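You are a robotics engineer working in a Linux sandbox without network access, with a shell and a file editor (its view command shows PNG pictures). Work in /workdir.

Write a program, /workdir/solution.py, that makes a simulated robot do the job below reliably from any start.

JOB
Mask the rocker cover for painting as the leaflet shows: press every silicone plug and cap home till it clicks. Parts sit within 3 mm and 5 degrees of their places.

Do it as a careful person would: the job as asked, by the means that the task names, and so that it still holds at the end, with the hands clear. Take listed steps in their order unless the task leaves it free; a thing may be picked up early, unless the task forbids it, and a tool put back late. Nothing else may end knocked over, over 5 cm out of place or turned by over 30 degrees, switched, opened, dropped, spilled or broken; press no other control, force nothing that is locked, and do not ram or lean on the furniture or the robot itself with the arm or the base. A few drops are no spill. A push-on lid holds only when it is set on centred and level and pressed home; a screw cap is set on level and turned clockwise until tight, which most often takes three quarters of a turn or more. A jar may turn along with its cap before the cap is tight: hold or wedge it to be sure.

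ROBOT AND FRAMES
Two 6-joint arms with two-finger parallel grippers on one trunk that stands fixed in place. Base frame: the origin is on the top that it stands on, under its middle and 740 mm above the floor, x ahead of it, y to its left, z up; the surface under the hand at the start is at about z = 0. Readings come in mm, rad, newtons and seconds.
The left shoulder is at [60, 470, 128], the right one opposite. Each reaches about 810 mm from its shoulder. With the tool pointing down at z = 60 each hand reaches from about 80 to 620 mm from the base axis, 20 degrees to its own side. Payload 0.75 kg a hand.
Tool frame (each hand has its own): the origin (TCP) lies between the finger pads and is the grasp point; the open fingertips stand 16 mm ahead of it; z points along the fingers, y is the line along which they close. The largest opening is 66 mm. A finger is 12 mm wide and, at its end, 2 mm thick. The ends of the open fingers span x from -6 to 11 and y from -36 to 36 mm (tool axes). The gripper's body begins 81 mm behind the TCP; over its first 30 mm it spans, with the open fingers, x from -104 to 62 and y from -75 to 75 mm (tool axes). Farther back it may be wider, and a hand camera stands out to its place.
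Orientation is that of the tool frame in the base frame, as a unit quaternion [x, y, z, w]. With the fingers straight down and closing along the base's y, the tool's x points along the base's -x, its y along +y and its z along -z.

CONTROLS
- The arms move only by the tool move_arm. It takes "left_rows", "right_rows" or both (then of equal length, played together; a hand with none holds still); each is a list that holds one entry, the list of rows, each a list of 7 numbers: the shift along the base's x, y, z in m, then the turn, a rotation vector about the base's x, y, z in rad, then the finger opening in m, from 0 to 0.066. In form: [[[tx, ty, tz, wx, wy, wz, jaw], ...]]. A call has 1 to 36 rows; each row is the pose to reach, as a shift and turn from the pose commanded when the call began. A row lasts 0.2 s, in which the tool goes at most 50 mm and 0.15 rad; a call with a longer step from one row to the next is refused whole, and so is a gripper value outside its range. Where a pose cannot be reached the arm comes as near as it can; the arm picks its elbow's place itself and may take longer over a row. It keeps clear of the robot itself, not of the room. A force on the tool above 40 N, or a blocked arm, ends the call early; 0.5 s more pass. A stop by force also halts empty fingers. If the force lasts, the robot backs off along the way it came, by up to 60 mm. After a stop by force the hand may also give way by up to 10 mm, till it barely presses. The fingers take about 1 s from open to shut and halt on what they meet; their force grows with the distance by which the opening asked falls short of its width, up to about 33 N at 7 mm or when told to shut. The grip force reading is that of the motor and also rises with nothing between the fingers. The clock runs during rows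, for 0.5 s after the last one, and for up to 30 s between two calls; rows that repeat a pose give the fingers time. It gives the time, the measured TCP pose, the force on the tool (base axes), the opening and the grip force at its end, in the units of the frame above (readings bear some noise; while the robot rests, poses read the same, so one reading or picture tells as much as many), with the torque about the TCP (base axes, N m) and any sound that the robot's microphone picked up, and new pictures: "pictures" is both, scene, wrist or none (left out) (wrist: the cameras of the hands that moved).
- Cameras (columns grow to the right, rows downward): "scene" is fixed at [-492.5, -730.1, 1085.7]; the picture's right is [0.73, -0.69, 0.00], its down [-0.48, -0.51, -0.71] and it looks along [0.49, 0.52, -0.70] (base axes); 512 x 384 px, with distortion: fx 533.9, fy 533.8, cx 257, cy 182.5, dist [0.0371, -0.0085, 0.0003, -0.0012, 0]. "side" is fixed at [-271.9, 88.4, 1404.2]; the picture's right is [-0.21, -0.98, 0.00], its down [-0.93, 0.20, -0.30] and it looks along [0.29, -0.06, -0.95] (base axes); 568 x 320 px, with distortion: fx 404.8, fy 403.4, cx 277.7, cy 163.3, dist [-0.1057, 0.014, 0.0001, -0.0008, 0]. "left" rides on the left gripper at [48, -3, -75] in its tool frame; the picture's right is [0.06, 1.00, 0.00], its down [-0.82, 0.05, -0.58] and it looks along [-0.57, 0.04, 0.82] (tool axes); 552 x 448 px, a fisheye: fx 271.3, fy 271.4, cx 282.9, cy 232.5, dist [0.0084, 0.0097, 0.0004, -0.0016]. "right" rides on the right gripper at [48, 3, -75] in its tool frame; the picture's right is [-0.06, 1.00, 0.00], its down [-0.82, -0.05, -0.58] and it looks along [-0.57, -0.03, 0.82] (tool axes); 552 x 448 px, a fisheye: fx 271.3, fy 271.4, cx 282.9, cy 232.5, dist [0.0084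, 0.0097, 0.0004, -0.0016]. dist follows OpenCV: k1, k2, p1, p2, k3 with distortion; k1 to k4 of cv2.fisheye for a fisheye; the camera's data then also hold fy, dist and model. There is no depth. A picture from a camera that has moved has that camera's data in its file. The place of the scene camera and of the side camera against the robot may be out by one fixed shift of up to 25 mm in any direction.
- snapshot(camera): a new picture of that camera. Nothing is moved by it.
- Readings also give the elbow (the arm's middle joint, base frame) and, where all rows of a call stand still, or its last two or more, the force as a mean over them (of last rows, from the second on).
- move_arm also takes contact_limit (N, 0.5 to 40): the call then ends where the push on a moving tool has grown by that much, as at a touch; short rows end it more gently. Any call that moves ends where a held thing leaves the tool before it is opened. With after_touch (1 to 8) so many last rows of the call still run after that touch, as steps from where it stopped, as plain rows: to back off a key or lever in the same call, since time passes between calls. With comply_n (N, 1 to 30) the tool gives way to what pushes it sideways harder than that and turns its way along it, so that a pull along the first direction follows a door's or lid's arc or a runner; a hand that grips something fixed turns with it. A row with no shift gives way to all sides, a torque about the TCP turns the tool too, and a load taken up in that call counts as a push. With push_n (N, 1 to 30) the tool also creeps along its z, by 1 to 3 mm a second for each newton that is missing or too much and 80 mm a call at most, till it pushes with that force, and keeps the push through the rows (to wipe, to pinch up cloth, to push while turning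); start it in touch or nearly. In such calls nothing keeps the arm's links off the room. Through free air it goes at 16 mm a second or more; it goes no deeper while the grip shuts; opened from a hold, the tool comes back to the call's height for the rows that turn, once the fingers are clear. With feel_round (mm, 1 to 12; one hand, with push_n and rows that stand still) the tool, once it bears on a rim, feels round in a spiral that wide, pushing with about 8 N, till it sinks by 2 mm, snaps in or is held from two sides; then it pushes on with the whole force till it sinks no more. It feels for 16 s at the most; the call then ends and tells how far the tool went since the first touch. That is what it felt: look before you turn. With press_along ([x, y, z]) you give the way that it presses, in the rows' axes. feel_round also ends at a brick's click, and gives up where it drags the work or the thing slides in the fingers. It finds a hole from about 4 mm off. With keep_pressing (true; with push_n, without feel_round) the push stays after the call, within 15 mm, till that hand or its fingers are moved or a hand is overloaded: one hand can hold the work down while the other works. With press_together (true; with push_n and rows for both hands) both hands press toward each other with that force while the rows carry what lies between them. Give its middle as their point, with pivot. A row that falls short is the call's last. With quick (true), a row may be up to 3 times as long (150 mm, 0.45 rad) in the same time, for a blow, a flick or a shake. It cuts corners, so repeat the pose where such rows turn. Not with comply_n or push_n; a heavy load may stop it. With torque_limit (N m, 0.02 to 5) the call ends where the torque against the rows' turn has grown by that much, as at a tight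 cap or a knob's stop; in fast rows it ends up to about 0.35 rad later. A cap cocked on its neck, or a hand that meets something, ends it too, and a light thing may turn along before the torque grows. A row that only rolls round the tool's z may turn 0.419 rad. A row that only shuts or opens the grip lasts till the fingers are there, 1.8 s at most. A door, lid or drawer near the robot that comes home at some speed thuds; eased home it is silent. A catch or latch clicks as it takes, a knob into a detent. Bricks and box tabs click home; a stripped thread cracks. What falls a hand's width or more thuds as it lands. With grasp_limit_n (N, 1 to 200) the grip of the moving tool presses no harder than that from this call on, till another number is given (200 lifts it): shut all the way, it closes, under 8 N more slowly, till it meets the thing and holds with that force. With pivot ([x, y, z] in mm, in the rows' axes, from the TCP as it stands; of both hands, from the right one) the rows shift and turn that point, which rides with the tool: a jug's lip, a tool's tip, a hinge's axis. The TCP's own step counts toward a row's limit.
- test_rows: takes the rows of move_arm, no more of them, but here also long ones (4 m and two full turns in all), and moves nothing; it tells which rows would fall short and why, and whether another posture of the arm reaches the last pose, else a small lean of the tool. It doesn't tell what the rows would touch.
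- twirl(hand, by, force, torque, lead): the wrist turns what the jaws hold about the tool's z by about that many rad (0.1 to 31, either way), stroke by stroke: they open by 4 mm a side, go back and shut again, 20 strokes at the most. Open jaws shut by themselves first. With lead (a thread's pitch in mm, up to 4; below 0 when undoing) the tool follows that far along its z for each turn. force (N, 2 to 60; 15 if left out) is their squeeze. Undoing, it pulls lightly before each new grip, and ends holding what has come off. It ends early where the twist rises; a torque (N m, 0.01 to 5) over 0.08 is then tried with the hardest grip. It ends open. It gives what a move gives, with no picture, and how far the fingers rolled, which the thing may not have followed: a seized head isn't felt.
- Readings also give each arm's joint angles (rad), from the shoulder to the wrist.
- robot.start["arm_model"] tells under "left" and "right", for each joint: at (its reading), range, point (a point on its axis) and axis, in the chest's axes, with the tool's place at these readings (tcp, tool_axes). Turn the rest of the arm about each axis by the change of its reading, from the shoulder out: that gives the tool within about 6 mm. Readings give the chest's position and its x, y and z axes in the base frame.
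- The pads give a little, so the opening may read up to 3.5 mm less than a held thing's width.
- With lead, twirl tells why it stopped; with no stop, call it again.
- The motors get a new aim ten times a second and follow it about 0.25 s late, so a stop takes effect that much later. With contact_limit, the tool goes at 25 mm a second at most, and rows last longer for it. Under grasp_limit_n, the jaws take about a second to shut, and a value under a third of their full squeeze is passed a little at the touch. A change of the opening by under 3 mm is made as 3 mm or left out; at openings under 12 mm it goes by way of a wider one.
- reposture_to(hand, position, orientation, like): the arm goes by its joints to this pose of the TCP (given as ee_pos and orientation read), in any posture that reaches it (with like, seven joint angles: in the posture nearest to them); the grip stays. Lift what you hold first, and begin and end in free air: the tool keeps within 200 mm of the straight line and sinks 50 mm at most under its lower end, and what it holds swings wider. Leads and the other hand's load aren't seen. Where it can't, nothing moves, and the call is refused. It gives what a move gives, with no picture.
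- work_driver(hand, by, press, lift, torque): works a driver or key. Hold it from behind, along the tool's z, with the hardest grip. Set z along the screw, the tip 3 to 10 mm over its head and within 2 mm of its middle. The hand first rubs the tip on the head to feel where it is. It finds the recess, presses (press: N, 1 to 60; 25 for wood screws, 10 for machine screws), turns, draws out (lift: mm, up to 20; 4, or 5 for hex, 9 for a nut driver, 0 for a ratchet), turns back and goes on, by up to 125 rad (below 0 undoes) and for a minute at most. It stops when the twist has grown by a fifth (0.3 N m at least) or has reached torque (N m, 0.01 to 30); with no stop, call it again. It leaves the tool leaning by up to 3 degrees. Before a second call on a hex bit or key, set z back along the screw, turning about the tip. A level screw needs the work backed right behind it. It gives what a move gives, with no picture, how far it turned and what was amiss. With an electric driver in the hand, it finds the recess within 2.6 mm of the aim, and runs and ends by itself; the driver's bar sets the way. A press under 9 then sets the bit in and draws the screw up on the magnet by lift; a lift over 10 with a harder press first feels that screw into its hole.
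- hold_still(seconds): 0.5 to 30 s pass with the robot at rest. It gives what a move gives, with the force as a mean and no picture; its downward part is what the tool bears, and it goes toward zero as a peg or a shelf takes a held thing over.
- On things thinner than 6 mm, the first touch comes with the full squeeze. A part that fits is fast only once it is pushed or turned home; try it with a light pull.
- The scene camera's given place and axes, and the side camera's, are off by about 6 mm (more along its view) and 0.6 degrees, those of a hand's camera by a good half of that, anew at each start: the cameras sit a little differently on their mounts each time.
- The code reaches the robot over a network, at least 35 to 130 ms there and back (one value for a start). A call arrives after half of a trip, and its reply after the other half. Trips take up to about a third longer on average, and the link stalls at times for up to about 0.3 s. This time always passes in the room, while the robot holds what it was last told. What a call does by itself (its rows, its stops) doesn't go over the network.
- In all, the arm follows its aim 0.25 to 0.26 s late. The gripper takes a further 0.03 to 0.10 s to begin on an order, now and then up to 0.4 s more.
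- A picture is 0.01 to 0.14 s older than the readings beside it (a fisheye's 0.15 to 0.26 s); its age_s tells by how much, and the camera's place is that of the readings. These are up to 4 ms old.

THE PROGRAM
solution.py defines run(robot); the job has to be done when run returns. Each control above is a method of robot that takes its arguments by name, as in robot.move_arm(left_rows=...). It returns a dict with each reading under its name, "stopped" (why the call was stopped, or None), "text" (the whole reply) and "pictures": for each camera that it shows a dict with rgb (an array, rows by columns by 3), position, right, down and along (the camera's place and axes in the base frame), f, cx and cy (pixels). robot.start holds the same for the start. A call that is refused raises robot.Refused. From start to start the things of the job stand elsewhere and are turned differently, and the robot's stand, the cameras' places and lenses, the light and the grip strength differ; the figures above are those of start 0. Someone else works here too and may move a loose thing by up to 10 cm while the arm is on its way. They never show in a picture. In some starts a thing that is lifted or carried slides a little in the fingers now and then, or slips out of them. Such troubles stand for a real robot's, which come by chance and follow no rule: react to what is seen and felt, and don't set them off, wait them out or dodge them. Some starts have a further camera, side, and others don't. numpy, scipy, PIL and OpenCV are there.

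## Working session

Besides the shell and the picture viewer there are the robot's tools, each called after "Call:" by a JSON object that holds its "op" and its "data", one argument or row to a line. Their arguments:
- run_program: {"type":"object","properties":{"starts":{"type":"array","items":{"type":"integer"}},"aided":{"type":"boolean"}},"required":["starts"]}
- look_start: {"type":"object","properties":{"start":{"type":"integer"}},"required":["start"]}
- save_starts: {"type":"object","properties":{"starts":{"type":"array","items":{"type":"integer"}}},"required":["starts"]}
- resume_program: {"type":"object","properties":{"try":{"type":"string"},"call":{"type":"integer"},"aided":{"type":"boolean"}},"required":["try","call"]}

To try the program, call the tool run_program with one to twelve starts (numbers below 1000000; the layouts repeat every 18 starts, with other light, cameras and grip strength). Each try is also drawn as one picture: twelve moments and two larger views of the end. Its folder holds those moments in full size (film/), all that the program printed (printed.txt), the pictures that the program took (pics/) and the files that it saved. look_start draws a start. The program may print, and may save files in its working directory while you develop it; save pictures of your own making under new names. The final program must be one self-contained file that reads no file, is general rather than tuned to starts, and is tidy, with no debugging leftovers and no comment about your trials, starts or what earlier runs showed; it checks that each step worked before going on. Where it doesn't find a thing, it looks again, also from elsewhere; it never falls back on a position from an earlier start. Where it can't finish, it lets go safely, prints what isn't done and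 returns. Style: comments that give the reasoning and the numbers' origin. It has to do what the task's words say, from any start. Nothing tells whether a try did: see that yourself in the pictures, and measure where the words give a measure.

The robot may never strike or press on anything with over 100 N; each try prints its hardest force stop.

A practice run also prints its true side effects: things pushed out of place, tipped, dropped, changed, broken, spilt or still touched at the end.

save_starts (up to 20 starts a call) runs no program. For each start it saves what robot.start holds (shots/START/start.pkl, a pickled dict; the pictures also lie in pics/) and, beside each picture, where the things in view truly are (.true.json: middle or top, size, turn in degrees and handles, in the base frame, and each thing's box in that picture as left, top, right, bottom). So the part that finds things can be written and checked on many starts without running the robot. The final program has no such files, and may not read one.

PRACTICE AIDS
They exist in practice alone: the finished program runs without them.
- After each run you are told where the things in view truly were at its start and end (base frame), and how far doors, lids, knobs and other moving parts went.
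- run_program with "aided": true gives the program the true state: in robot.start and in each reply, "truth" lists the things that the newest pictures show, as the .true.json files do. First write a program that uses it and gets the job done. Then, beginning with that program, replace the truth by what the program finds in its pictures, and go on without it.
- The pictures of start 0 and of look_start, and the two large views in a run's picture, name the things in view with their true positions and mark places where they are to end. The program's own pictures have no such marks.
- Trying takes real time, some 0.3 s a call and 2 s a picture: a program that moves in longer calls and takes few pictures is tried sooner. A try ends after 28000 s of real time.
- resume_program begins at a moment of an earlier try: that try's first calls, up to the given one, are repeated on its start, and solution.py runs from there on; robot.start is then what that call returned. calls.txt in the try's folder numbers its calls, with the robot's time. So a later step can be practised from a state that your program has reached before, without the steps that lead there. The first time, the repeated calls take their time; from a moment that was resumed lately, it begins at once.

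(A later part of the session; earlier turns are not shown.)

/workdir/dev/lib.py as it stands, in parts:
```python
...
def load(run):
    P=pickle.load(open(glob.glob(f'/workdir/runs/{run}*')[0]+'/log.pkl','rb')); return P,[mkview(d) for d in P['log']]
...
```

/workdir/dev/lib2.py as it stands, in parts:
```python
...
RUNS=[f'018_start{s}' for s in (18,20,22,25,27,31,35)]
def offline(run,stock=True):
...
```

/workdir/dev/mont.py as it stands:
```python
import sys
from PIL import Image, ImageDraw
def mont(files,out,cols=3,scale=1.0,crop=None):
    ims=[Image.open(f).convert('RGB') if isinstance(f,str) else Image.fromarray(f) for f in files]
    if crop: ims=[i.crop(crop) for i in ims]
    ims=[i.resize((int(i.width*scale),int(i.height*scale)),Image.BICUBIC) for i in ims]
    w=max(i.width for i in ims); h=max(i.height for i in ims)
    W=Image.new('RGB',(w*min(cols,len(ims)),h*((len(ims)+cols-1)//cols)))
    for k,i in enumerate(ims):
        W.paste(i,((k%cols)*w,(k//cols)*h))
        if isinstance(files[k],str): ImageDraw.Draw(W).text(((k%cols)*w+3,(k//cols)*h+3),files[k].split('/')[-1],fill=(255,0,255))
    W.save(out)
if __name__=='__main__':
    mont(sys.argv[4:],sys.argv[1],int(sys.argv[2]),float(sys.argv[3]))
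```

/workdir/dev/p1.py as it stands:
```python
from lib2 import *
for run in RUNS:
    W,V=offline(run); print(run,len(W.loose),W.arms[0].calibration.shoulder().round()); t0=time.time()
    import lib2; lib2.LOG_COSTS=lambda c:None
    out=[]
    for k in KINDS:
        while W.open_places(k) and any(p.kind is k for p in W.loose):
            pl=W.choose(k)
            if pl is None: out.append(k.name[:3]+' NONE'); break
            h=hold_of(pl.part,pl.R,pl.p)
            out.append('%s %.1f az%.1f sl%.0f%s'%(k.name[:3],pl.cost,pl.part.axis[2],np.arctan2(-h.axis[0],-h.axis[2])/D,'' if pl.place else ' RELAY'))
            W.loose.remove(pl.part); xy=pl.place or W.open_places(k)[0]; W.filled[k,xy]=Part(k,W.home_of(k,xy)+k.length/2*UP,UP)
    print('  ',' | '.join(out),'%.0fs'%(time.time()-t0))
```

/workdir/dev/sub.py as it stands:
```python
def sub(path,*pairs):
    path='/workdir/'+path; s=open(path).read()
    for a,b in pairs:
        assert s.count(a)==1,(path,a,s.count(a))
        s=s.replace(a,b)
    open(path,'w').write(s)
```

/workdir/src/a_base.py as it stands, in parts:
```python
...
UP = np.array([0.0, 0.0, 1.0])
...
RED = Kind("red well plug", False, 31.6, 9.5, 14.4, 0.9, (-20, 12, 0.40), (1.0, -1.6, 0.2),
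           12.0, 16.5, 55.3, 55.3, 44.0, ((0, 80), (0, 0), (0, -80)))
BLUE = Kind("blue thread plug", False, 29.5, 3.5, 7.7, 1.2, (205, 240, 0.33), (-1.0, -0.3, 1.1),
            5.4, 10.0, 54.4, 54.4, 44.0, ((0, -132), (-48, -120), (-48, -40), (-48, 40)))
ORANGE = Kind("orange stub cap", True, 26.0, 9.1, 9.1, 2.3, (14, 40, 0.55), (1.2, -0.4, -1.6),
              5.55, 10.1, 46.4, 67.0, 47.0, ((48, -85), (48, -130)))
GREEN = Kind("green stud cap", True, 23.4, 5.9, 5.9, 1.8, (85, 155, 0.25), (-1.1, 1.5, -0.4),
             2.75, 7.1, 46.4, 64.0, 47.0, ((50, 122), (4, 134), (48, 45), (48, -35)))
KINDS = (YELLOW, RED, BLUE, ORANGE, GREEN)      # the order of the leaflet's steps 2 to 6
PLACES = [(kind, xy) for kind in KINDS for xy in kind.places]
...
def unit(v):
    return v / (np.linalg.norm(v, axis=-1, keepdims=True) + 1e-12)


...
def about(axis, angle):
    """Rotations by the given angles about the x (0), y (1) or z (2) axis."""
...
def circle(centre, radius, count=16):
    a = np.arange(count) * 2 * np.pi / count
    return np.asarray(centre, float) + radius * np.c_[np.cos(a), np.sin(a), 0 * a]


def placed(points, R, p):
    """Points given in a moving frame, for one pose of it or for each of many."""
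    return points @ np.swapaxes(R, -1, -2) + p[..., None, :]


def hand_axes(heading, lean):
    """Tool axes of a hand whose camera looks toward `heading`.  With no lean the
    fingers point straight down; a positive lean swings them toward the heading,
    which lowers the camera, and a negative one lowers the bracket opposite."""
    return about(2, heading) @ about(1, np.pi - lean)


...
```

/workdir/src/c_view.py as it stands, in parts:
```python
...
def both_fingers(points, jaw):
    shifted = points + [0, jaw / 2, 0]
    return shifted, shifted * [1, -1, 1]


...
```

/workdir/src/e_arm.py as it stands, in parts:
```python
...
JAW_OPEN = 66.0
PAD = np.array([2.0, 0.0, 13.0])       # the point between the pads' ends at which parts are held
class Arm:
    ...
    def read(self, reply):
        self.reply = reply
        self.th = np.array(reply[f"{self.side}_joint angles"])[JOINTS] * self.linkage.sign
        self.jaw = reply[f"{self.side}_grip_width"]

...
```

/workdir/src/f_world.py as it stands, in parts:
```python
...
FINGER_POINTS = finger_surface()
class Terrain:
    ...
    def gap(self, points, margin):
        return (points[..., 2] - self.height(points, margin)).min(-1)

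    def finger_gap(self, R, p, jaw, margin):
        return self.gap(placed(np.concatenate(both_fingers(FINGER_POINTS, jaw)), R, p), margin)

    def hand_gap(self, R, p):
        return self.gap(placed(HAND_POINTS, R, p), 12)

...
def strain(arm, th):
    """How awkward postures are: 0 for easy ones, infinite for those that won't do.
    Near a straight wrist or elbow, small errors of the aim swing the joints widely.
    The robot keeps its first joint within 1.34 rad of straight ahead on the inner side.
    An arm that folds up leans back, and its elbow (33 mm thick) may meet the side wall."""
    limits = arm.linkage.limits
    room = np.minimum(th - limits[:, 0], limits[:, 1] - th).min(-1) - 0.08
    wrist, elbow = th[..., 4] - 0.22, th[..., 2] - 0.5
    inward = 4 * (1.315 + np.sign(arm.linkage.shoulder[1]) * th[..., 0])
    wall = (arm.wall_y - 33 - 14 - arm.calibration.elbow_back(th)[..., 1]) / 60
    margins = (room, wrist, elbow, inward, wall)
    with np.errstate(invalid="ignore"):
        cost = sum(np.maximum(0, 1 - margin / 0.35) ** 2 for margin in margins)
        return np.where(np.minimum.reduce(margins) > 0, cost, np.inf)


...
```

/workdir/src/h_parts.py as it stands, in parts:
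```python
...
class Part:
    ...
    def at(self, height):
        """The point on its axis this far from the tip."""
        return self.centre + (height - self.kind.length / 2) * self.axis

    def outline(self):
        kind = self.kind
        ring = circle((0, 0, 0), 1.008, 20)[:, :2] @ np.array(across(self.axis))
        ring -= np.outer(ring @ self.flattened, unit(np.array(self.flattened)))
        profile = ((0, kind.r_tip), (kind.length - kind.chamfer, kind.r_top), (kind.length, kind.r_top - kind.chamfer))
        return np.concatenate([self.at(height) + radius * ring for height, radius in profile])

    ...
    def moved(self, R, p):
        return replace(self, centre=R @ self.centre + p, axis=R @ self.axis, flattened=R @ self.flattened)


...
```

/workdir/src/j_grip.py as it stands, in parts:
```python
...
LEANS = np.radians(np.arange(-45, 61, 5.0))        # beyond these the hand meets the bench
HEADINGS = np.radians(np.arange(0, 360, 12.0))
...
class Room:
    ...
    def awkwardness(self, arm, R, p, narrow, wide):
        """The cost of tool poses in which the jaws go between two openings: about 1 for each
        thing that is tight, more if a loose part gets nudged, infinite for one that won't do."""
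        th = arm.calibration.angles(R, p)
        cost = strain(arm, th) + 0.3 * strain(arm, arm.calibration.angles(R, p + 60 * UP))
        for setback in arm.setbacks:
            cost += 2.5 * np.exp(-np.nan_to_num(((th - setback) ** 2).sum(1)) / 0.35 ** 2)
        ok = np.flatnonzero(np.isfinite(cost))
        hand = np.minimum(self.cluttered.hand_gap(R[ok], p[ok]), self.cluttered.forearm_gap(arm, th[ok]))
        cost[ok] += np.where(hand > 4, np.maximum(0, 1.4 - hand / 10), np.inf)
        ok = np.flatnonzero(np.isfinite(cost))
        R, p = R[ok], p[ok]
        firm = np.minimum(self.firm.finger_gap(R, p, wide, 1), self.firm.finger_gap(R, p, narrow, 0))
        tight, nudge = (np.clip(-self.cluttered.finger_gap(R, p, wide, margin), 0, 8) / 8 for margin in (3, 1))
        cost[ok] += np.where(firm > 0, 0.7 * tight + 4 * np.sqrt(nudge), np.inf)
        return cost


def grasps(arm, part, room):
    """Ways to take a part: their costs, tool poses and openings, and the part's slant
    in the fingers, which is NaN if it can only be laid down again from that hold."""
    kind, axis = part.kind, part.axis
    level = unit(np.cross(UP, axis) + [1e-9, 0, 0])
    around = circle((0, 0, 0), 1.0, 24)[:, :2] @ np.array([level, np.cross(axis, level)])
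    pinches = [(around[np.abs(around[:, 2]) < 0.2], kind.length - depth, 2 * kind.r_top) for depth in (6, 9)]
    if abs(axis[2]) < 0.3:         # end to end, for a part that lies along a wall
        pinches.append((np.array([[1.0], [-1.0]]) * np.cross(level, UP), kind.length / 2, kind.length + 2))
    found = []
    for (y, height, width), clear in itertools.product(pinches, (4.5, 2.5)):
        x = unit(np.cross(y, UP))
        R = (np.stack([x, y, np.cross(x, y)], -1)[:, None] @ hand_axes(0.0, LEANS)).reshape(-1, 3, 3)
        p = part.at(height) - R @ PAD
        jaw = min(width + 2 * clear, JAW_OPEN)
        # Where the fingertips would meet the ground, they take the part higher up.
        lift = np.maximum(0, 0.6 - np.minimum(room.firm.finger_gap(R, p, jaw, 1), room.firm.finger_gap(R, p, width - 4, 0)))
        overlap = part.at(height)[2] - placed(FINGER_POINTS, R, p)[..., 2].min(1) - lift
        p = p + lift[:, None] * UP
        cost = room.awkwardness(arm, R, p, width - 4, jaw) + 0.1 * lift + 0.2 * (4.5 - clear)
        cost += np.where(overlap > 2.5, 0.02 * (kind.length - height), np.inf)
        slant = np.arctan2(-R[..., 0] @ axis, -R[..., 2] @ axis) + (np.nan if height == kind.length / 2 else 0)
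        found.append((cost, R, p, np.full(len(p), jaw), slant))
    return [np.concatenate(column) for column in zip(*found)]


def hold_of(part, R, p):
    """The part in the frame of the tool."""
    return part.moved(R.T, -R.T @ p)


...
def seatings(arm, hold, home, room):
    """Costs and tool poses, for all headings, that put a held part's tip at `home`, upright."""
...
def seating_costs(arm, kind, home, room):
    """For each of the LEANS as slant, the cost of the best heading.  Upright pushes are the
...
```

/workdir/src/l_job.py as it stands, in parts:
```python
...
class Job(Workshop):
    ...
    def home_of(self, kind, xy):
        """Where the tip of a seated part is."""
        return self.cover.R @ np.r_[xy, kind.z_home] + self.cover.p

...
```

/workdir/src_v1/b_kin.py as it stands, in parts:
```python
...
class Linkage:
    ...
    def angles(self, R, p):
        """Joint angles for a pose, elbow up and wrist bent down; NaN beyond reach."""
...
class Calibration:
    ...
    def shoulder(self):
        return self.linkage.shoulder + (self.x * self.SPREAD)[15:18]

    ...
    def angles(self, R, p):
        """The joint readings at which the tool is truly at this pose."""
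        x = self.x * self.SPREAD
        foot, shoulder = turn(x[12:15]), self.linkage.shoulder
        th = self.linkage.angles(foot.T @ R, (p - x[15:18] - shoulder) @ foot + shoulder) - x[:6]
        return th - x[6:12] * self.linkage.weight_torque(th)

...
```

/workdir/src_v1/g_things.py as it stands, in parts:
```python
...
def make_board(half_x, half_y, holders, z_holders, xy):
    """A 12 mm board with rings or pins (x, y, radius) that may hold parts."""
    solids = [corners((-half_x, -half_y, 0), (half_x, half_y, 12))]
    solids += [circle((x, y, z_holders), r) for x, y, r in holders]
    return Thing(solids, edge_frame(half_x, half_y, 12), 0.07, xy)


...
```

View /workdir/v/a.png

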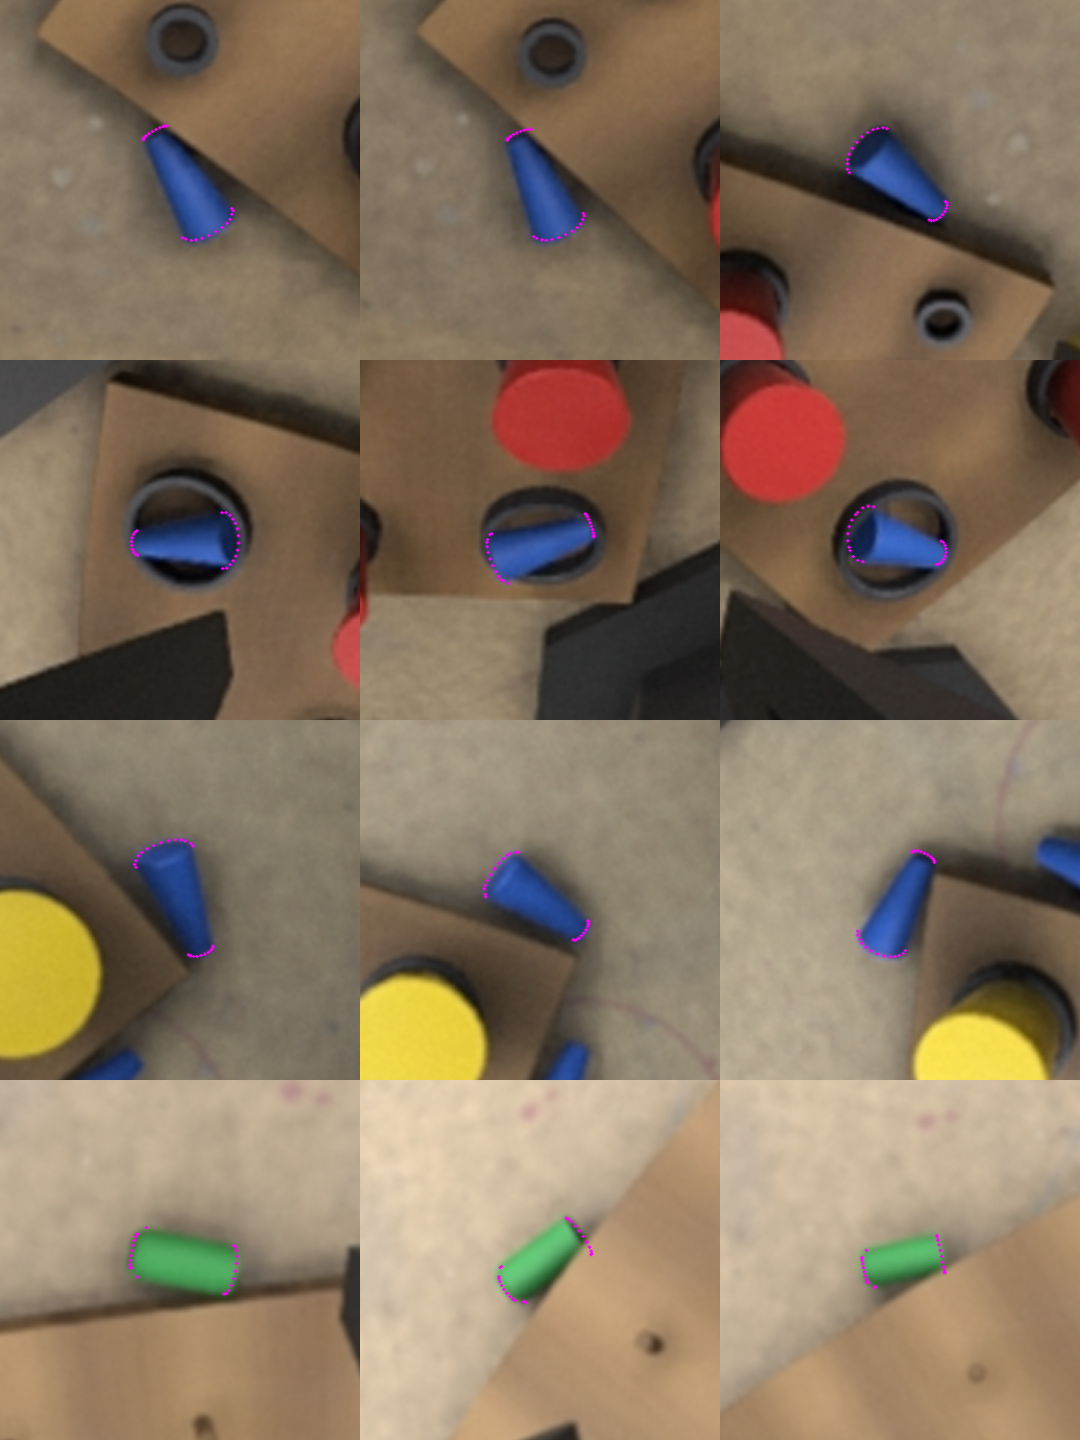

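```bash
cd /workdir; python3 - <<'EOF'
import json,glob
for s in range(18):
    f=glob.glob(f'shots/{s}/pics/*scene*.true.json')[0]; t=json.load(open(f)); t=t if isinstance(t,list) else t.get('things',t)
    c=[x for x in t if 'rocker' in x['name']]; print(s,[(x.get('middle'),x.get('turn',x.get('turned'))) for x in c],end=' | ')
EOF
cd dev; python3 - <<'EOF'
from lib2 import *
W,V=offline('018_start25',False); print(); A=W.arms[1]; lk=A.linkage; print(lk.upper,lk.fore,lk.hand,lk.limits.T)
for run in RUNS:
    W,V=offline(run,False); print(run,[a.calibration.shoulder().round() for a in W.arms],end=' ')
    for arm,kind,xy in ((W.arms[1],GREEN,(50,122)),(W.arms[1],GREEN,(4,134)),(W.arms[0],BLUE,(0,-132))):
        room=W.room(arm); o=[]
        for slant in np.radians([15,30,45,55]):
            axis=np.array([-np.sin(slant),0,-np.cos(slant)]); hold=Part(kind,PAD-(kind.length/2-7)*axis,axis); c,R,p=seatings(arm,hold,W.home_of(kind,xy),room); th=arm.calibration.angles(R,p); o.append(np.max(th[np.isfinite(c),2],initial=0))
        print(np.round(o,2),end=' ')
    print()
EOF
```

```text
0 [] | 1 [] | 2 [(None, None)] | 3 [(None, None)] | 4 [(None, None)] | 5 [(None, None)] | 6 [(None, None)] | 7 [(None, None)] | 8 [(None, None)] | 9 [(None, None)] | 10 [(None, None)] | 11 [(None, None)] | 12 [(None, None)] | 13 [(None, None)] | 14 [(None, None)] | 15 [(None, None)] | 16 [(None, None)] | 17 [(None, None)] | 
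[ 59.51   0.   300.04] 299.93182206610595 199.72680431807498 [[-3.05 -1.82  0.03 -3.05 -1.83 -3.05]
 [ 3.05  1.22  3.11  3.05  2.2   3.05]]
018_start18 [array([-110.,  481.,  130.]), array([-110., -461.,  130.])] [0.9  1.32 1.59 1.66] [0.   1.21 1.55 1.68] [0.   1.09 1.46 1.6 ] 
018_start20 [array([-156.,  429.,  130.]), array([-159., -510.,  130.])] [0.   0.86 1.25 1.39] [0.   0.86 1.25 1.35] [1.08 1.44 1.69 1.76] 
018_start22 [array([-211.,  481.,  130.]), array([-214., -461.,  130.])] [0.   1.07 1.4  1.5 ] [0.   1.12 1.44 1.56] [0.   1.   1.35 1.49] 
018_start25 [array([-198.,  433.,  130.]), array([-213., -512.,  132.])] [0.   0.   1.11 1.29] [0.   0.   1.15 1.3 ] [0.94 1.34 1.59 1.65] 
018_start27 [array([-206.,  480.,  131.]), array([-204., -461.,  128.])] [0.   1.09 1.42 1.52] [0.   1.14 1.46 1.57] [0.   1.02 1.37 1.5 ] 
018_start31 [array([-254.,  433.,  131.]), array([-259., -513.,  132.])] [0.   0.   0.94 1.16] [0.   0.   1.01 1.2 ] [0.   1.21 1.51 1.61] 
018_start35 [array([-218.,  479.,  130.]), array([-205., -458.,  128.])] [0.   1.12 1.44 1.54] [0.   1.17 1.48 1.59] [0.   1.   1.35 1.49] 
```

```bash
cd /workdir; python3 - <<'EOF'
import json,glob
for s in range(18):
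    o=None
    for f in glob.glob(f'shots/{s}/pics/*.true.json'):
        t=json.load(open(f)); t=t if isinstance(t,list) else t.get('things',t)
        for x in t:
            if 'rocker' in x['name']: o=x
    print(s,o and [v for k,v in o.items() if k in('middle_mm','turned_deg','turn_deg','centre_mm')] ,end=' | ')
print(o)
EOF
```

```text
0 None | 1 None | 2 [] | 3 [] | 4 [] | 5 [] | 6 [] | 7 [] | 8 [] | 9 [] | 10 [] | 11 [] | 12 [] | 13 [] | 14 [] | 15 [] | 16 [] | 17 [] | {'name': 'rocker cover', 'centre': [270.0, -10.0, 34.0], 'size': [340.0, 172.0, 67.0], 'yaw': -90.0, 'tilt': 0, 'foot_top_z': [0.0, 67.0], 'box': [-18, -74, 193, 116]}
```

```bash
cd /workdir; python3 - <<'EOF'
import json,glob
for s in range(18):
    o={}
    for f in glob.glob(f'shots/{s}/pics/*.true.json'):
        t=json.load(open(f)); t=t if isinstance(t,list) else t.get('things',t)
        for x in t:
            if 'rocker' in x['name'] or 'leaflet' in x['name']: o[x['name'][:3]]=(x['centre'][:2],x['yaw'])
    print(s,o,end=' | ')
EOF
```

```text
0 {} | 1 {'mas': ([429.0, 37.0], -93.0)} | 2 {'roc': ([220.0, 40.0], -90.0), 'mas': ([466.0, 78.0], -87.0)} | 3 {'mas': ([507.0, -24.0], -98.0), 'roc': ([270.0, -10.0], -90.0)} | 4 {'mas': ([524.0, -72.0], -77.0), 'roc': ([270.0, -10.0], -90.0)} | 5 {'mas': ([499.0, -11.0], -97.0), 'roc': ([270.0, -10.0], -90.0)} | 6 {'mas': ([513.0, 61.0], -88.0), 'roc': ([270.0, 40.0], -90.0)} | 7 {'mas': ([530.0, -24.0], -88.0), 'roc': ([270.0, 40.0], -90.0)} | 8 {'mas': ([487.0, -87.0], -79.0), 'roc': ([220.0, -10.0], -90.0)} | 9 {'roc': ([270.0, -10.0], -90.0)} | 10 {'mas': ([424.0, -117.0], -96.0), 'roc': ([170.0, -10.0], -90.0)} | 11 {'roc': ([270.0, -10.0], -90.0), 'mas': ([544.0, 35.0], -87.0)} | 12 {'mas': ([469.0, -41.0], -92.0), 'roc': ([220.0, -10.0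], -90.0)} | 13 {'roc': ([320.0, 40.0], -90.0)} | 14 {'roc': ([270.0, -10.0], -90.0), 'mas': ([535.0, -27.0], -89.0)} | 15 {'roc': ([270.0, -10.0], -90.0), 'mas': ([505.0, -71.0], -85.0)} | 16 {'mas': ([421.0, 45.0], -92.0), 'roc': ([170.0, -10.0], -90.0)} | 17 {'mas': ([524.0, -44.0], -93.0), 'roc': ([270.0, -10.0], -90.0)} | 
```

```bash
cd /workdir/dev; python3 - <<'EOF'
from sub import sub
s=open('/workdir/src/j_grip.py').read()
a=s.index('def grasps(arm'); b=s.index('def hold_of')
new='''def pinches(part, any_way):
    """Ways to shut the fingers on a part: the line of closing, the point between the pads,
    the width to be spanned, a cost, and whether it can be seated from that hold.  `any_way`
    gives the less sure ones, for a part that lies against a board's edge or among holders."""
    kind, axis = part.kind, part.axis
    level = unit(np.cross(UP, axis) + [1e-9, 0, 0])
    around = circle((0, 0, 0), 1.0, 12 if any_way else 24)[:, :2] @ np.array([level, np.cross(axis, level)])
    depths, offsets = ((5, 9, 13, 17), (-2, 0, 2)) if any_way else ((6, 9), (0,))
    for y, depth, offset in itertools.product(around[np.abs(around[:, 2]) < 0.2], depths, offsets):
        radius = np.interp(depth - 6, (0, kind.length), (kind.r_top, kind.r_tip))
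        yield y, part.at(kind.length - depth) + offset * y, 2 * radius, 0.02 * depth + 0.2 * abs(offset), depth < 10
    if any_way and abs(axis[2]) < 0.3:       # end to end, or across its diagonal
        for yaw, sign, offset in itertools.product((-0.4, -0.2, 0, 0.2, 0.4), (-1, 1), (-2.5, 0, 2.5)):
            y = sign * about(2, yaw) @ np.cross(level, UP)
            middle = np.r_[part.centre[:2], min(part.at(0)[2], part.at(kind.length)[2]) + 1]
            yield y, middle + offset * np.cross(y, UP), np.ptp(part.outline() @ y), 0.3 + abs(yaw) + 0.1 * abs(offset), False


def grasps(arm, part, room, any_way=False):
    """Ways to take a part: their costs, tool poses and openings, and the part's slant
    in the fingers, which is NaN if it can only be laid down again from that hold."""
    y, centre, width, cost, seatable = (np.repeat(column, 2 * len(LEANS), 0) for column in zip(*pinches(part, any_way)))
    clear = np.resize(np.repeat((4.5, 2.5), len(LEANS)), len(y))      # room beside the part, each side
    x = unit(np.cross(y, UP))
    R = np.stack([x, y, np.cross(x, y)], -1) @ hand_axes(0.0, np.resize(LEANS, len(y)))
    p, jaw = centre - R @ PAD, np.minimum(width + 2 * clear, JAW_OPEN)
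    # Where the fingertips would meet the ground, they take the part higher up.
    lift = np.maximum(0, 0.6 - np.minimum(room.firm.finger_gap(R, p, jaw, 1), room.firm.finger_gap(R, p, width - 4, 0)))
    p = p + lift[:, None] * UP
    ok = centre[:, 2] - placed(FINGER_POINTS, R, p)[..., 2].min(1) > 2.0
    cost = cost + any_way + 0.2 * lift + 0.2 * (4.5 - clear)
    cost[~ok] = np.inf
    cost[ok] += room.awkwardness(arm, R[ok], p[ok], width[ok] - 4, jaw[ok])
    slant = np.where(seatable, np.arctan2(-R[..., 0] @ part.axis, -R[..., 2] @ part.axis), np.nan)
    found = cost, R, p, jaw, slant
    if any_way or cost.min() < 1.5:
        return found
    return [np.concatenate(pair) for pair in zip(found, grasps(arm, part, room, True))]


'''
open('/workdir/src/j_grip.py','w').write(s[:a]+new+s[b:])
sub('src/j_grip.py',
("""        for setback in arm.setbacks:
            cost += 2.5 * np.exp(-np.nan_to_num(((th - setback) ** 2).sum(1)) / 0.35 ** 2)
""","""        cost += 2 * np.nan_to_num(np.maximum(0, (1.35 - th[:, 2]) / 0.5)) ** 2      # stretched, it is less exact
        narrow, wide = np.broadcast_arrays(narrow, wide, cost)[:2]
"""),
("        R, p = R[ok], p[ok]\n","        R, p, narrow, wide = R[ok], p[ok], narrow[ok], wide[ok]\n"))
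sub('src/f_world.py',
("        return self.gap(placed(np.concatenate(both_fingers(FINGER_POINTS, jaw)), R, p), margin)",
 "        return self.gap(placed(np.concatenate(both_fingers(FINGER_POINTS, jaw), -2), R, p), margin)"),
("        return np.where(np.minimum.reduce(margins) > 0, cost, np.inf)",
"""        cost = cost + sum(2.5 * np.exp(-((th - setback) ** 2).sum(-1) / 0.35 ** 2) for setback in arm.setbacks)
        return np.where(np.minimum.reduce(margins) > 0, cost, np.inf)"""))
sub('src/c_view.py',("    shifted = points + [0, jaw / 2, 0]\n","    shifted = points + np.multiply.outer(jaw, [[0, 0.5, 0]])\n"))
sub('src/g_things.py',("""    solids += [circle((x, y, z_holders), r) for x, y, r in holders]
""","""    for x, y, r in holders:
        outer, inner = (circle((x, y, z_holders), radius) for radius in (r, r - 2.5))
        # A small part may lie within a wide ring, so that is mapped as a wall.
        solids += [outer] if r < 10 else [np.r_[outer[[k - 1, k]], inner[[k - 1, k]]] for k in range(len(outer))]
"""))
EOF
cat > p3.py <<'EOF'
from lib2 import *
W,V=offline('018_start22',False); rng=np.random.default_rng(0)
for kind,board,arm in ((BLUE,W.boards[0],W.arms[0]),(GREEN,W.boards[1],W.arms[1]),(ORANGE,W.boards[1],W.arms[1]),(RED,W.boards[0],W.arms[0])):
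    room=W.room(arm); t0=time.time(); half=np.abs(board.shapes[0][:,:2]).max(0); rest=np.arctan2(kind.r_top-kind.r_tip,kind.length)
    for mode in ('edge','on'):
        res=[]
        for i in range(24):
            yaw=i*np.pi/12 if mode=='edge' else rng.uniform(0,6.3); axis=np.array([np.cos(yaw)*np.cos(rest),np.sin(yaw)*np.cos(rest),np.sin(rest)])
            part=Part(kind,np.zeros(3),axis); o=part.outline(); part.centre=part.centre-o[:,2].min()*UP; s=np.sign(board.p[1])
            if mode=='edge':
                part.centre=part.centre+[rng.uniform(-60,60),s*(half[1]-(s*o[o[:,2]-o[:,2].min()<12,1]).min()),0]; part=part.moved(board.R,board.p)
            else:
                for k in range(3000):
                    q=replace(part,centre=part.centre+np.r_[rng.uniform(-half+8,half-8),12.01]).moved(board.R,board.p); oo=q.outline(); oo=np.concatenate([oo[:20]*t+oo[20:40]*(1-t) for t in np.linspace(0,1,10)])
                    if room.firm.gap(oo,0)>0 and room.firm.gap(oo+0.5*UP,2)<0: break
                part=q
            c,R,p,jaw,sl=grasps(arm,part,room); k=c.argmin(); res.append('%.1f%s'%(c[k],'e' if np.isnan(sl[k]) else ''))
        print(kind.name[:3],mode,' '.join(res))
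    print('%.2fs each'%((time.time()-t0)/48))
EOF
python3 p3.py; python3 p1.py
```

```text
blu edge 1.8e 2.7e 2.3e 0.2 0.1 0.1 0.1 0.1 0.1 0.3 2.2e 2.7e 1.8e 2.0e 1.9e 2.1e 1.4e 1.3 0.2 1.3 1.6e 2.5e 1.9e 1.8e
blu on 1.4e 0.7 1.4e 1.6e 1.4e 0.6 0.1 0.1 0.1 1.5e 0.2 1.5e 0.2 0.1 0.1 1.2 0.1 0.3 0.1 0.3 1.4e 1.8e 0.2 1.4e
0.10s each
gre edge 2.2e 2.1e 1.9e 2.6e 1.3e 1.3e 0.9 1.3e 1.3e 2.4e 1.9e 2.1e 2.2e 1.8e 1.9e 0.9 0.1 0.1 0.1 0.1 0.1 0.8 1.9e 1.8e
gre on 0.1 1.3e 0.1 0.1 1.3e 1.3e 1.2 1.3e 1.3e 1.3e 0.1 0.1 0.1 1.3e 1.3e 0.4 0.1 0.1 0.1 0.1 1.3e 0.1 0.2 1.3e
0.10s each
ora edge 1.4e 1.5e 1.7e 2.1e 1.3e 0.9 0.3 0.9 1.3e 2.0e 1.7e 1.5e 1.4e 1.5e 1.1 0.2 0.1 0.1 0.1 0.1 0.1 0.1 0.8 1.5e
ora on 0.1 0.6 0.1 0.3 0.1 0.2 0.1 0.1 0.2 0.1 1.3e 0.4 0.1 0.2 1.3e 1.3e 1.0 0.1 0.1 0.3 1.1 0.8 1.5 0.9
0.07s each
red edge 1.3e 1.5e 0.6 0.1 0.1 0.1 0.1 0.1 0.1 0.1 0.7 1.5e 1.3e 1.3e 1.5e 1.0 0.5 0.2 0.2 0.2 0.5 1.0 1.5e 1.3e
red on 0.1 0.1 0.1 0.1 0.1 0.1 0.1 0.1 0.1 0.1 0.1 0.1 0.1 0.1 0.1 0.1 0.1 0.1 0.1 0.1 0.1 0.1 0.1 0.1
0.05s each
018_start18 14 [-110.  481.  130.]
   yel 0.5 az1.0 sl40 | red 0.1 az1.0 sl20 | red 0.2 az1.0 sl35 | red 3.1 az0.2 sl-96 RELAY | blu 0.8 az1.0 sl45 | blu 1.6 az0.1 sl47 | blu 4.7 az0.1 sl-10 RELAY | blu 4.9 az0.1 sl-97 RELAY | ora 3.1 az0.0 sl75 RELAY | ora 4.3 az0.0 sl105 RELAY | gre 1.2 az0.0 sl55 | gre 3.1 az0.0 sl115 RELAY | gre 3.2 az0.6 sl88 RELAY | gre 4.4 az0.1 sl-25 RELAY 10s
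018_start20 14 [-156.  429.  130.]
   yel 3.1 az0.2 sl86 RELAY | red 0.1 az1.0 sl15 | red 0.1 az1.0 sl15 | red 3.2 az0.3 sl80 RELAY | blu 0.2 az1.0 sl35 | blu 1.2 az0.1 sl-42 | blu 5.0 az0.1 sl70 RELAY | blu 5.7 az0.1 sl57 RELAY | ora 0.3 az0.0 sl45 | ora 3.6 az0.0 sl110 RELAY | gre 1.0 az0.0 sl45 | gre 3.1 az0.0 sl90 RELAY | gre 3.1 az0.0 sl80 RELAY | gre 3.1 az0.0 sl90 RELAY 10s
018_start22 14 [-211.  481.  130.]
   yel 3.1 az0.2 sl-106 RELAY | red 0.1 az1.0 sl15 | red 0.1 az1.0 sl15 | red 3.2 az0.3 sl85 RELAY | blu 0.1 az1.0 sl15 | blu 0.6 az0.1 sl42 | blu 3.1 az0.1 sl-107 RELAY | blu 3.1 az0.1 sl-102 RELAY | ora 3.1 az0.0 sl-95 RELAY | ora 4.3 az0.0 sl135 RELAY | gre 0.1 az1.0 sl15 | gre 0.7 az0.0 sl45 | gre 1.0 az0.0 sl45 | gre 0.9 az0.0 sl50 9s
018_start25 14 [-198.  433.  130.]
   yel 3.6 az0.2 sl-111 RELAY | red 0.1 az1.0 sl15 | red 0.6 az0.2 sl56 | red 3.2 az0.3 sl79 RELAY | blu 1.8 az0.1 sl-42 | blu 3.2 az-0.5 sl111 RELAY | blu 3.1 az0.1 sl87 RELAY | blu 4.8 az0.1 sl70 RELAY | ora 0.1 az1.0 sl15 | ora 0.5 az0.0 sl55 | gre 0.3 az0.1 sl43 | gre 1.4 az0.0 sl45 | gre 2.4 az0.0 sl45 | gre 3.1 az0.0 sl90 RELAY 10s
018_start27 14 [-206.  480.  131.]
   yel 3.1 az0.2 sl-116 RELAY | red 0.1 az1.0 sl15 | red 0.1 az1.0 sl15 | red 0.2 az1.0 sl30 | blu 0.7 az0.1 sl42 | blu 3.2 az0.0 sl88 RELAY | blu 4.3 az0.1 sl-77 RELAY | blu 4.4 az0.1 sl0 RELAY | ora 0.3 az0.0 sl45 | ora 0.4 az0.0 sl50 | gre 3.1 az0.0 sl90 RELAY | gre 3.1 az0.0 sl90 RELAY | gre 3.8 az0.0 sl55 | gre 4.3 az0.0 sl-85 RELAY 13s
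018_start31 14 [-254.  433.  131.]
   yel 0.1 az1.0 sl15 | red 0.1 az1.0 sl15 | red 0.1 az1.0 sl15 | red 3.2 az0.3 sl118 RELAY | blu 0.4 az0.1 sl42 | blu 4.3 az0.1 sl-92 RELAY | blu 4.5 az0.1 sl-5 RELAY | blu 4.6 az0.1 sl54 RELAY | ora 4.3 az0.0 sl100 RELAY | ora 4.5 az0.0 sl-100 RELAY | gre 0.5 az0.1 sl47 | gre 1.4 az-0.1 sl51 | gre 5.5 az0.0 sl45 | gre NONE 14s
018_start35 14 [-218.  479.  130.]
   yel 0.1 az1.0 sl15 | red 0.1 az1.0 sl15 | red 0.1 az1.0 sl15 | red 0.2 az1.0 sl30 | blu 0.6 az0.1 sl52 | blu 3.3 az-1.0 sl140 RELAY | blu 5.1 az0.1 sl20 RELAY | blu 4.9 az0.1 sl25 RELAY | ora 0.3 az0.1 sl41 | ora 3.1 az0.0 sl105 RELAY | gre 0.5 az0.7 sl24 | gre 2.0 az0.0 sl55 | gre 3.3 az0.0 sl90 RELAY | gre 4.5 az0.0 sl80 RELAY 12s
```

```bash
cd /workdir/dev; cat > p4.py <<'EOF'
from lib2 import *
np.set_printoptions(precision=1,linewidth=200)
for run in sys.argv[1:]:
    W,V=offline(run); W.loose=[]; print(run,'leaflet',W.leaflet.p,W.leaflet.yaw,W.leaflet.found)
    for k,xy in PLACES: W.filled[k,xy]=Part(k,W.home_of(k,xy)+k.length/2*UP,UP)
    for k,xy in PLACES:
        arm=W.arms[k.cap]; keep=dict(W.filled); W.filled={q:v for q,v in keep.items() if q!=(k,xy) and KINDS.index(q[0])<=KINDS.index(k)}
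        t=seating_costs(arm,k,W.home_of(k,xy),W.room(arm)); W.filled=keep
        print(k.name[:3],xy,' '.join('%.1f'%x if x<50 else '-' for x in t[::2]), '| 50,60:',t[-3:])
EOF
python3 p4.py 018_start31 018_start18
```

```text
018_start31 leaflet [158.  72.  -0.] -0.04536605547181285 True
yel (-44, 120) 0.9 0.7 0.4 0.3 0.1 0.0 0.0 0.0 0.1 0.2 0.3 | 50,60: [0.3 0.3 0.4]
red (0, 80) 0.9 0.7 0.4 0.3 0.1 0.0 0.0 0.0 0.1 0.2 0.3 | 50,60: [0.3 0.3 0.4]
red (0, 0) 1.0 0.7 0.4 0.3 0.1 0.0 0.0 0.0 0.1 0.2 0.4 | 50,60: [0.3 0.4 0.6]
red (0, -80) 1.3 0.7 0.4 0.7 2.3 2.4 0.4 0.0 0.1 0.2 0.7 | 50,60: [0.6 0.7 1.5]
blu (0, -132) - 0.7 1.2 - - - - 0.6 0.1 0.3 - | 50,60: [ 0.7 99.  99. ]
blu (-48, -120) - 0.7 0.8 1.5 - - 0.9 0.1 0.1 0.2 2.1 | 50,60: [ 1.   2.1 99. ]
blu (-48, -40) 1.7 0.7 0.4 0.3 0.2 0.1 0.0 0.0 0.1 0.2 1.0 | 50,60: [ 0.4  1.  99. ]
blu (-48, 40) 0.9 0.7 0.4 0.3 0.1 0.0 0.0 0.0 0.1 0.2 0.7 | 50,60: [ 0.3  0.7 99. ]
ora (48, -85) 0.9 0.7 0.4 0.3 0.3 0.2 0.0 0.0 0.1 0.2 0.3 | 50,60: [ 0.3  0.3 99. ]
ora (48, -130) 0.9 0.7 0.4 0.3 0.1 0.0 0.0 0.0 0.1 0.2 0.3 | 50,60: [0.3 0.3 0.4]
gre (50, 122) - - - - - - - - - 1.9 - | 50,60: [ 2.5 99.  99. ]
gre (4, 134) - - - - - - - - - - - | 50,60: [99. 99. 99.]
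gre (48, 45) - 0.9 2.0 - - - - 1.4 0.2 0.2 1.3 | 50,60: [ 0.9  1.3 99. ]
gre (48, -35) 0.9 0.7 0.4 0.5 1.8 1.8 0.2 0.0 0.1 0.2 - | 50,60: [ 0.5 99.  99. ]
018_start18 leaflet [168. -21.  -0.] -0.1769276163400701 True
yel (-44, 120) 0.9 0.7 0.4 0.3 - - 0.1 0.0 0.1 0.2 0.3 | 50,60: [0.3 0.3 0.4]
red (0, 80) 0.9 0.7 0.4 0.3 0.2 0.3 0.0 0.0 0.1 0.2 0.3 | 50,60: [0.3 0.3 0.4]
red (0, 0) 0.9 0.7 0.4 0.3 1.2 1.3 0.0 0.0 0.1 0.2 0.3 | 50,60: [0.3 0.3 0.4]
red (0, -80) 1.0 0.7 0.8 2.1 - - 2.1 0.5 0.1 0.2 0.4 | 50,60: [0.3 0.4 0.9]
blu (0, -132) - 1.5 - - - - - - 1.1 0.5 - | 50,60: [ 0.5 99.  99. ]
blu (-48, -120) - - - - - - - - - 0.7 2.2 | 50,60: [ 0.8  2.2 99. ]
blu (-48, -40) 1.1 0.7 1.0 - - - - 0.8 0.1 0.2 0.8 | 50,60: [ 0.3  0.8 99. ]
blu (-48, 40) 0.9 0.7 0.4 1.3 - - - 0.0 0.1 0.2 0.6 | 50,60: [ 0.3  0.6 99. ]
ora (48, -85) 1.1 0.7 0.4 0.3 0.1 0.0 0.0 0.0 0.1 0.2 0.3 | 50,60: [ 0.3  0.3 99. ]
ora (48, -130) 0.9 0.7 0.4 0.3 0.1 0.0 0.0 0.0 0.1 0.2 0.3 | 50,60: [0.3 0.3 0.4]
gre (50, 122) 1.1 0.8 1.0 2.7 - - 2.4 0.5 0.2 0.2 0.4 | 50,60: [0.3 0.4 0.6]
gre (4, 134) - 1.0 1.8 - - - - 1.6 0.5 0.3 - | 50,60: [99. 99. 99.]
gre (48, 45) - 0.7 0.4 0.3 0.4 0.4 0.0 0.0 0.1 0.2 0.3 | 50,60: [0.3 0.3 0.8]
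gre (48, -35) 1.3 0.7 0.4 0.3 0.1 0.0 0.0 0.0 0.1 0.2 - | 50,60: [ 0.4 99.  99. ]
```

```bash
cd /workdir/dev; cat > p5.py <<'EOF'
from lib2 import *
np.set_printoptions(precision=2,linewidth=200)
for run,k,xy in (('018_start31',GREEN,(4,134)),('018_start18',BLUE,(-48,-120))):
    W,V=offline(run); W.loose=[]
    for kk,q in PLACES:
        if KINDS.index(kk)<KINDS.index(k): W.filled[kk,q]=Part(kk,W.home_of(kk,q)+kk.length/2*UP,UP)
    arm=W.arms[k.cap]; room=W.room(arm)
    for slant in np.radians([30,35,40,45,50,55]):
        axis=np.array([-np.sin(slant),0,-np.cos(slant)]); hold=Part(k,PAD-(k.length/2-7)*axis,axis); c,R,p=seatings(arm,hold,W.home_of(k,xy),room); th=arm.calibration.angles(R,p)
        ok=np.isfinite(th).all(1)&(th[:,2]>0.7)&(np.abs(th[:,0])<1.4)
        print('slant %.0f'%(slant/D),' | '.join('h%.0f c%.1f t0 %.2f t2 %.2f t4 %.2f hg%.0f fg%.0f'%(HEADINGS[i]/D,c[i],th[i,0],th[i,2],th[i,4],room.cluttered.hand_gap(R[i],p[i]),room.firm.finger_gap(R[i],p[i],2*k.r_top+8,1)) for i in np.flatnonzero(ok)[:5]))
EOF
python3 p5.py
```

```text
slant 30 
slant 35 
slant 40 h48 c3.7 t0 1.28 t2 0.77 t4 0.83 hg22 fg3 | h60 cinf t0 1.23 t2 0.86 t4 0.72 hg22 fg-2 | h72 cinf t0 1.18 t2 0.87 t4 0.70 hg22 fg-2 | h84 c2.6 t0 1.13 t2 0.81 t4 0.79 hg21 fg8
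slant 45 h36 cinf t0 1.33 t2 0.74 t4 0.89 hg35 fg1 | h48 cinf t0 1.29 t2 0.92 t4 0.68 hg14 fg-4 | h60 cinf t0 1.23 t2 1.00 t4 0.55 hg14 fg-4 | h72 cinf t0 1.18 t2 1.01 t4 0.53 hg14 fg-4 | h84 c1.5 t0 1.12 t2 0.95 t4 0.63 hg12 fg6
slant 50 h36 cinf t0 1.35 t2 0.87 t4 0.79 hg29 fg-2 | h48 cinf t0 1.30 t2 1.03 t4 0.56 hg4 fg-6 | h60 cinf t0 1.24 t2 1.11 t4 0.39 hg4 fg-6 | h72 cinf t0 1.18 t2 1.12 t4 0.37 hg4 fg-6 | h84 cinf t0 1.11 t2 1.06 t4 0.50 hg2 fg6
slant 55 h36 cinf t0 1.36 t2 0.96 t4 0.72 hg22 fg-5 | h48 cinf t0 1.31 t2 1.12 t4 0.47 hg-6 fg-8 | h60 cinf t0 1.24 t2 1.20 t4 0.26 hg-6 fg-8 | h72 cinf t0 1.17 t2 1.21 t4 0.22 hg-6 fg-8 | h84 cinf t0 1.11 t2 1.16 t4 0.40 hg-8 fg2
slant 30 h216 c2.9 t0 -1.30 t2 0.87 t4 1.28 hg39 fg14 | h228 cinf t0 -1.32 t2 1.04 t4 1.11 hg39 fg14 | h240 cinf t0 -1.35 t2 1.16 t4 0.96 hg45 fg14 | h252 cinf t0 -1.38 t2 1.25 t4 0.84 hg50 fg14
slant 35 h216 c1.8 t0 -1.28 t2 0.94 t4 1.24 hg38 fg14 | h228 c1.3 t0 -1.30 t2 1.12 t4 1.04 hg38 fg14 | h240 cinf t0 -1.33 t2 1.25 t4 0.87 hg34 fg14 | h252 cinf t0 -1.37 t2 1.35 t4 0.72 hg34 fg14
slant 40 h204 c3.9 t0 -1.24 t2 0.72 t4 1.44 hg30 fg14 | h216 c1.1 t0 -1.25 t2 1.00 t4 1.20 hg30 fg14 | h228 c0.6 t0 -1.27 t2 1.19 t4 0.99 hg30 fg14 | h240 c1.1 t0 -1.31 t2 1.33 t4 0.79 hg24 fg14 | h252 cinf t0 -1.35 t2 1.43 t4 0.61 hg24 fg14
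slant 45 h204 c3.3 t0 -1.22 t2 0.76 t4 1.43 hg24 fg13 | h216 c0.7 t0 -1.23 t2 1.05 t4 1.18 hg23 fg13 | h228 c0.2 t0 -1.25 t2 1.25 t4 0.95 hg23 fg13 | h240 c0.6 t0 -1.29 t2 1.40 t4 0.74 hg15 fg13 | h252 cinf t0 -1.34 t2 1.51 t4 0.53 hg15 fg8
slant 50 h204 c2.9 t0 -1.20 t2 0.79 t4 1.43 hg14 fg9 | h216 c0.5 t0 -1.21 t2 1.09 t4 1.17 hg15 fg10 | h228 c0.0 t0 -1.23 t2 1.31 t4 0.93 hg17 fg10 | h240 c1.2 t0 -1.27 t2 1.47 t4 0.71 hg5 fg9 | h252 cinf t0 -1.32 t2 1.58 t4 0.48 hg5 fg5
slant 55 h204 c3.6 t0 -1.18 t2 0.81 t4 1.43 hg4 fg5 | h216 c1.2 t0 -1.19 t2 1.13 t4 1.17 hg6 fg5 | h228 c0.7 t0 -1.21 t2 1.35 t4 0.93 hg7 fg5 | h240 cinf t0 -1.25 t2 1.52 t4 0.70 hg-5 fg5 | h252 cinf t0 -1.31 t2 1.64 t4 0.47 hg-5 fg2
```

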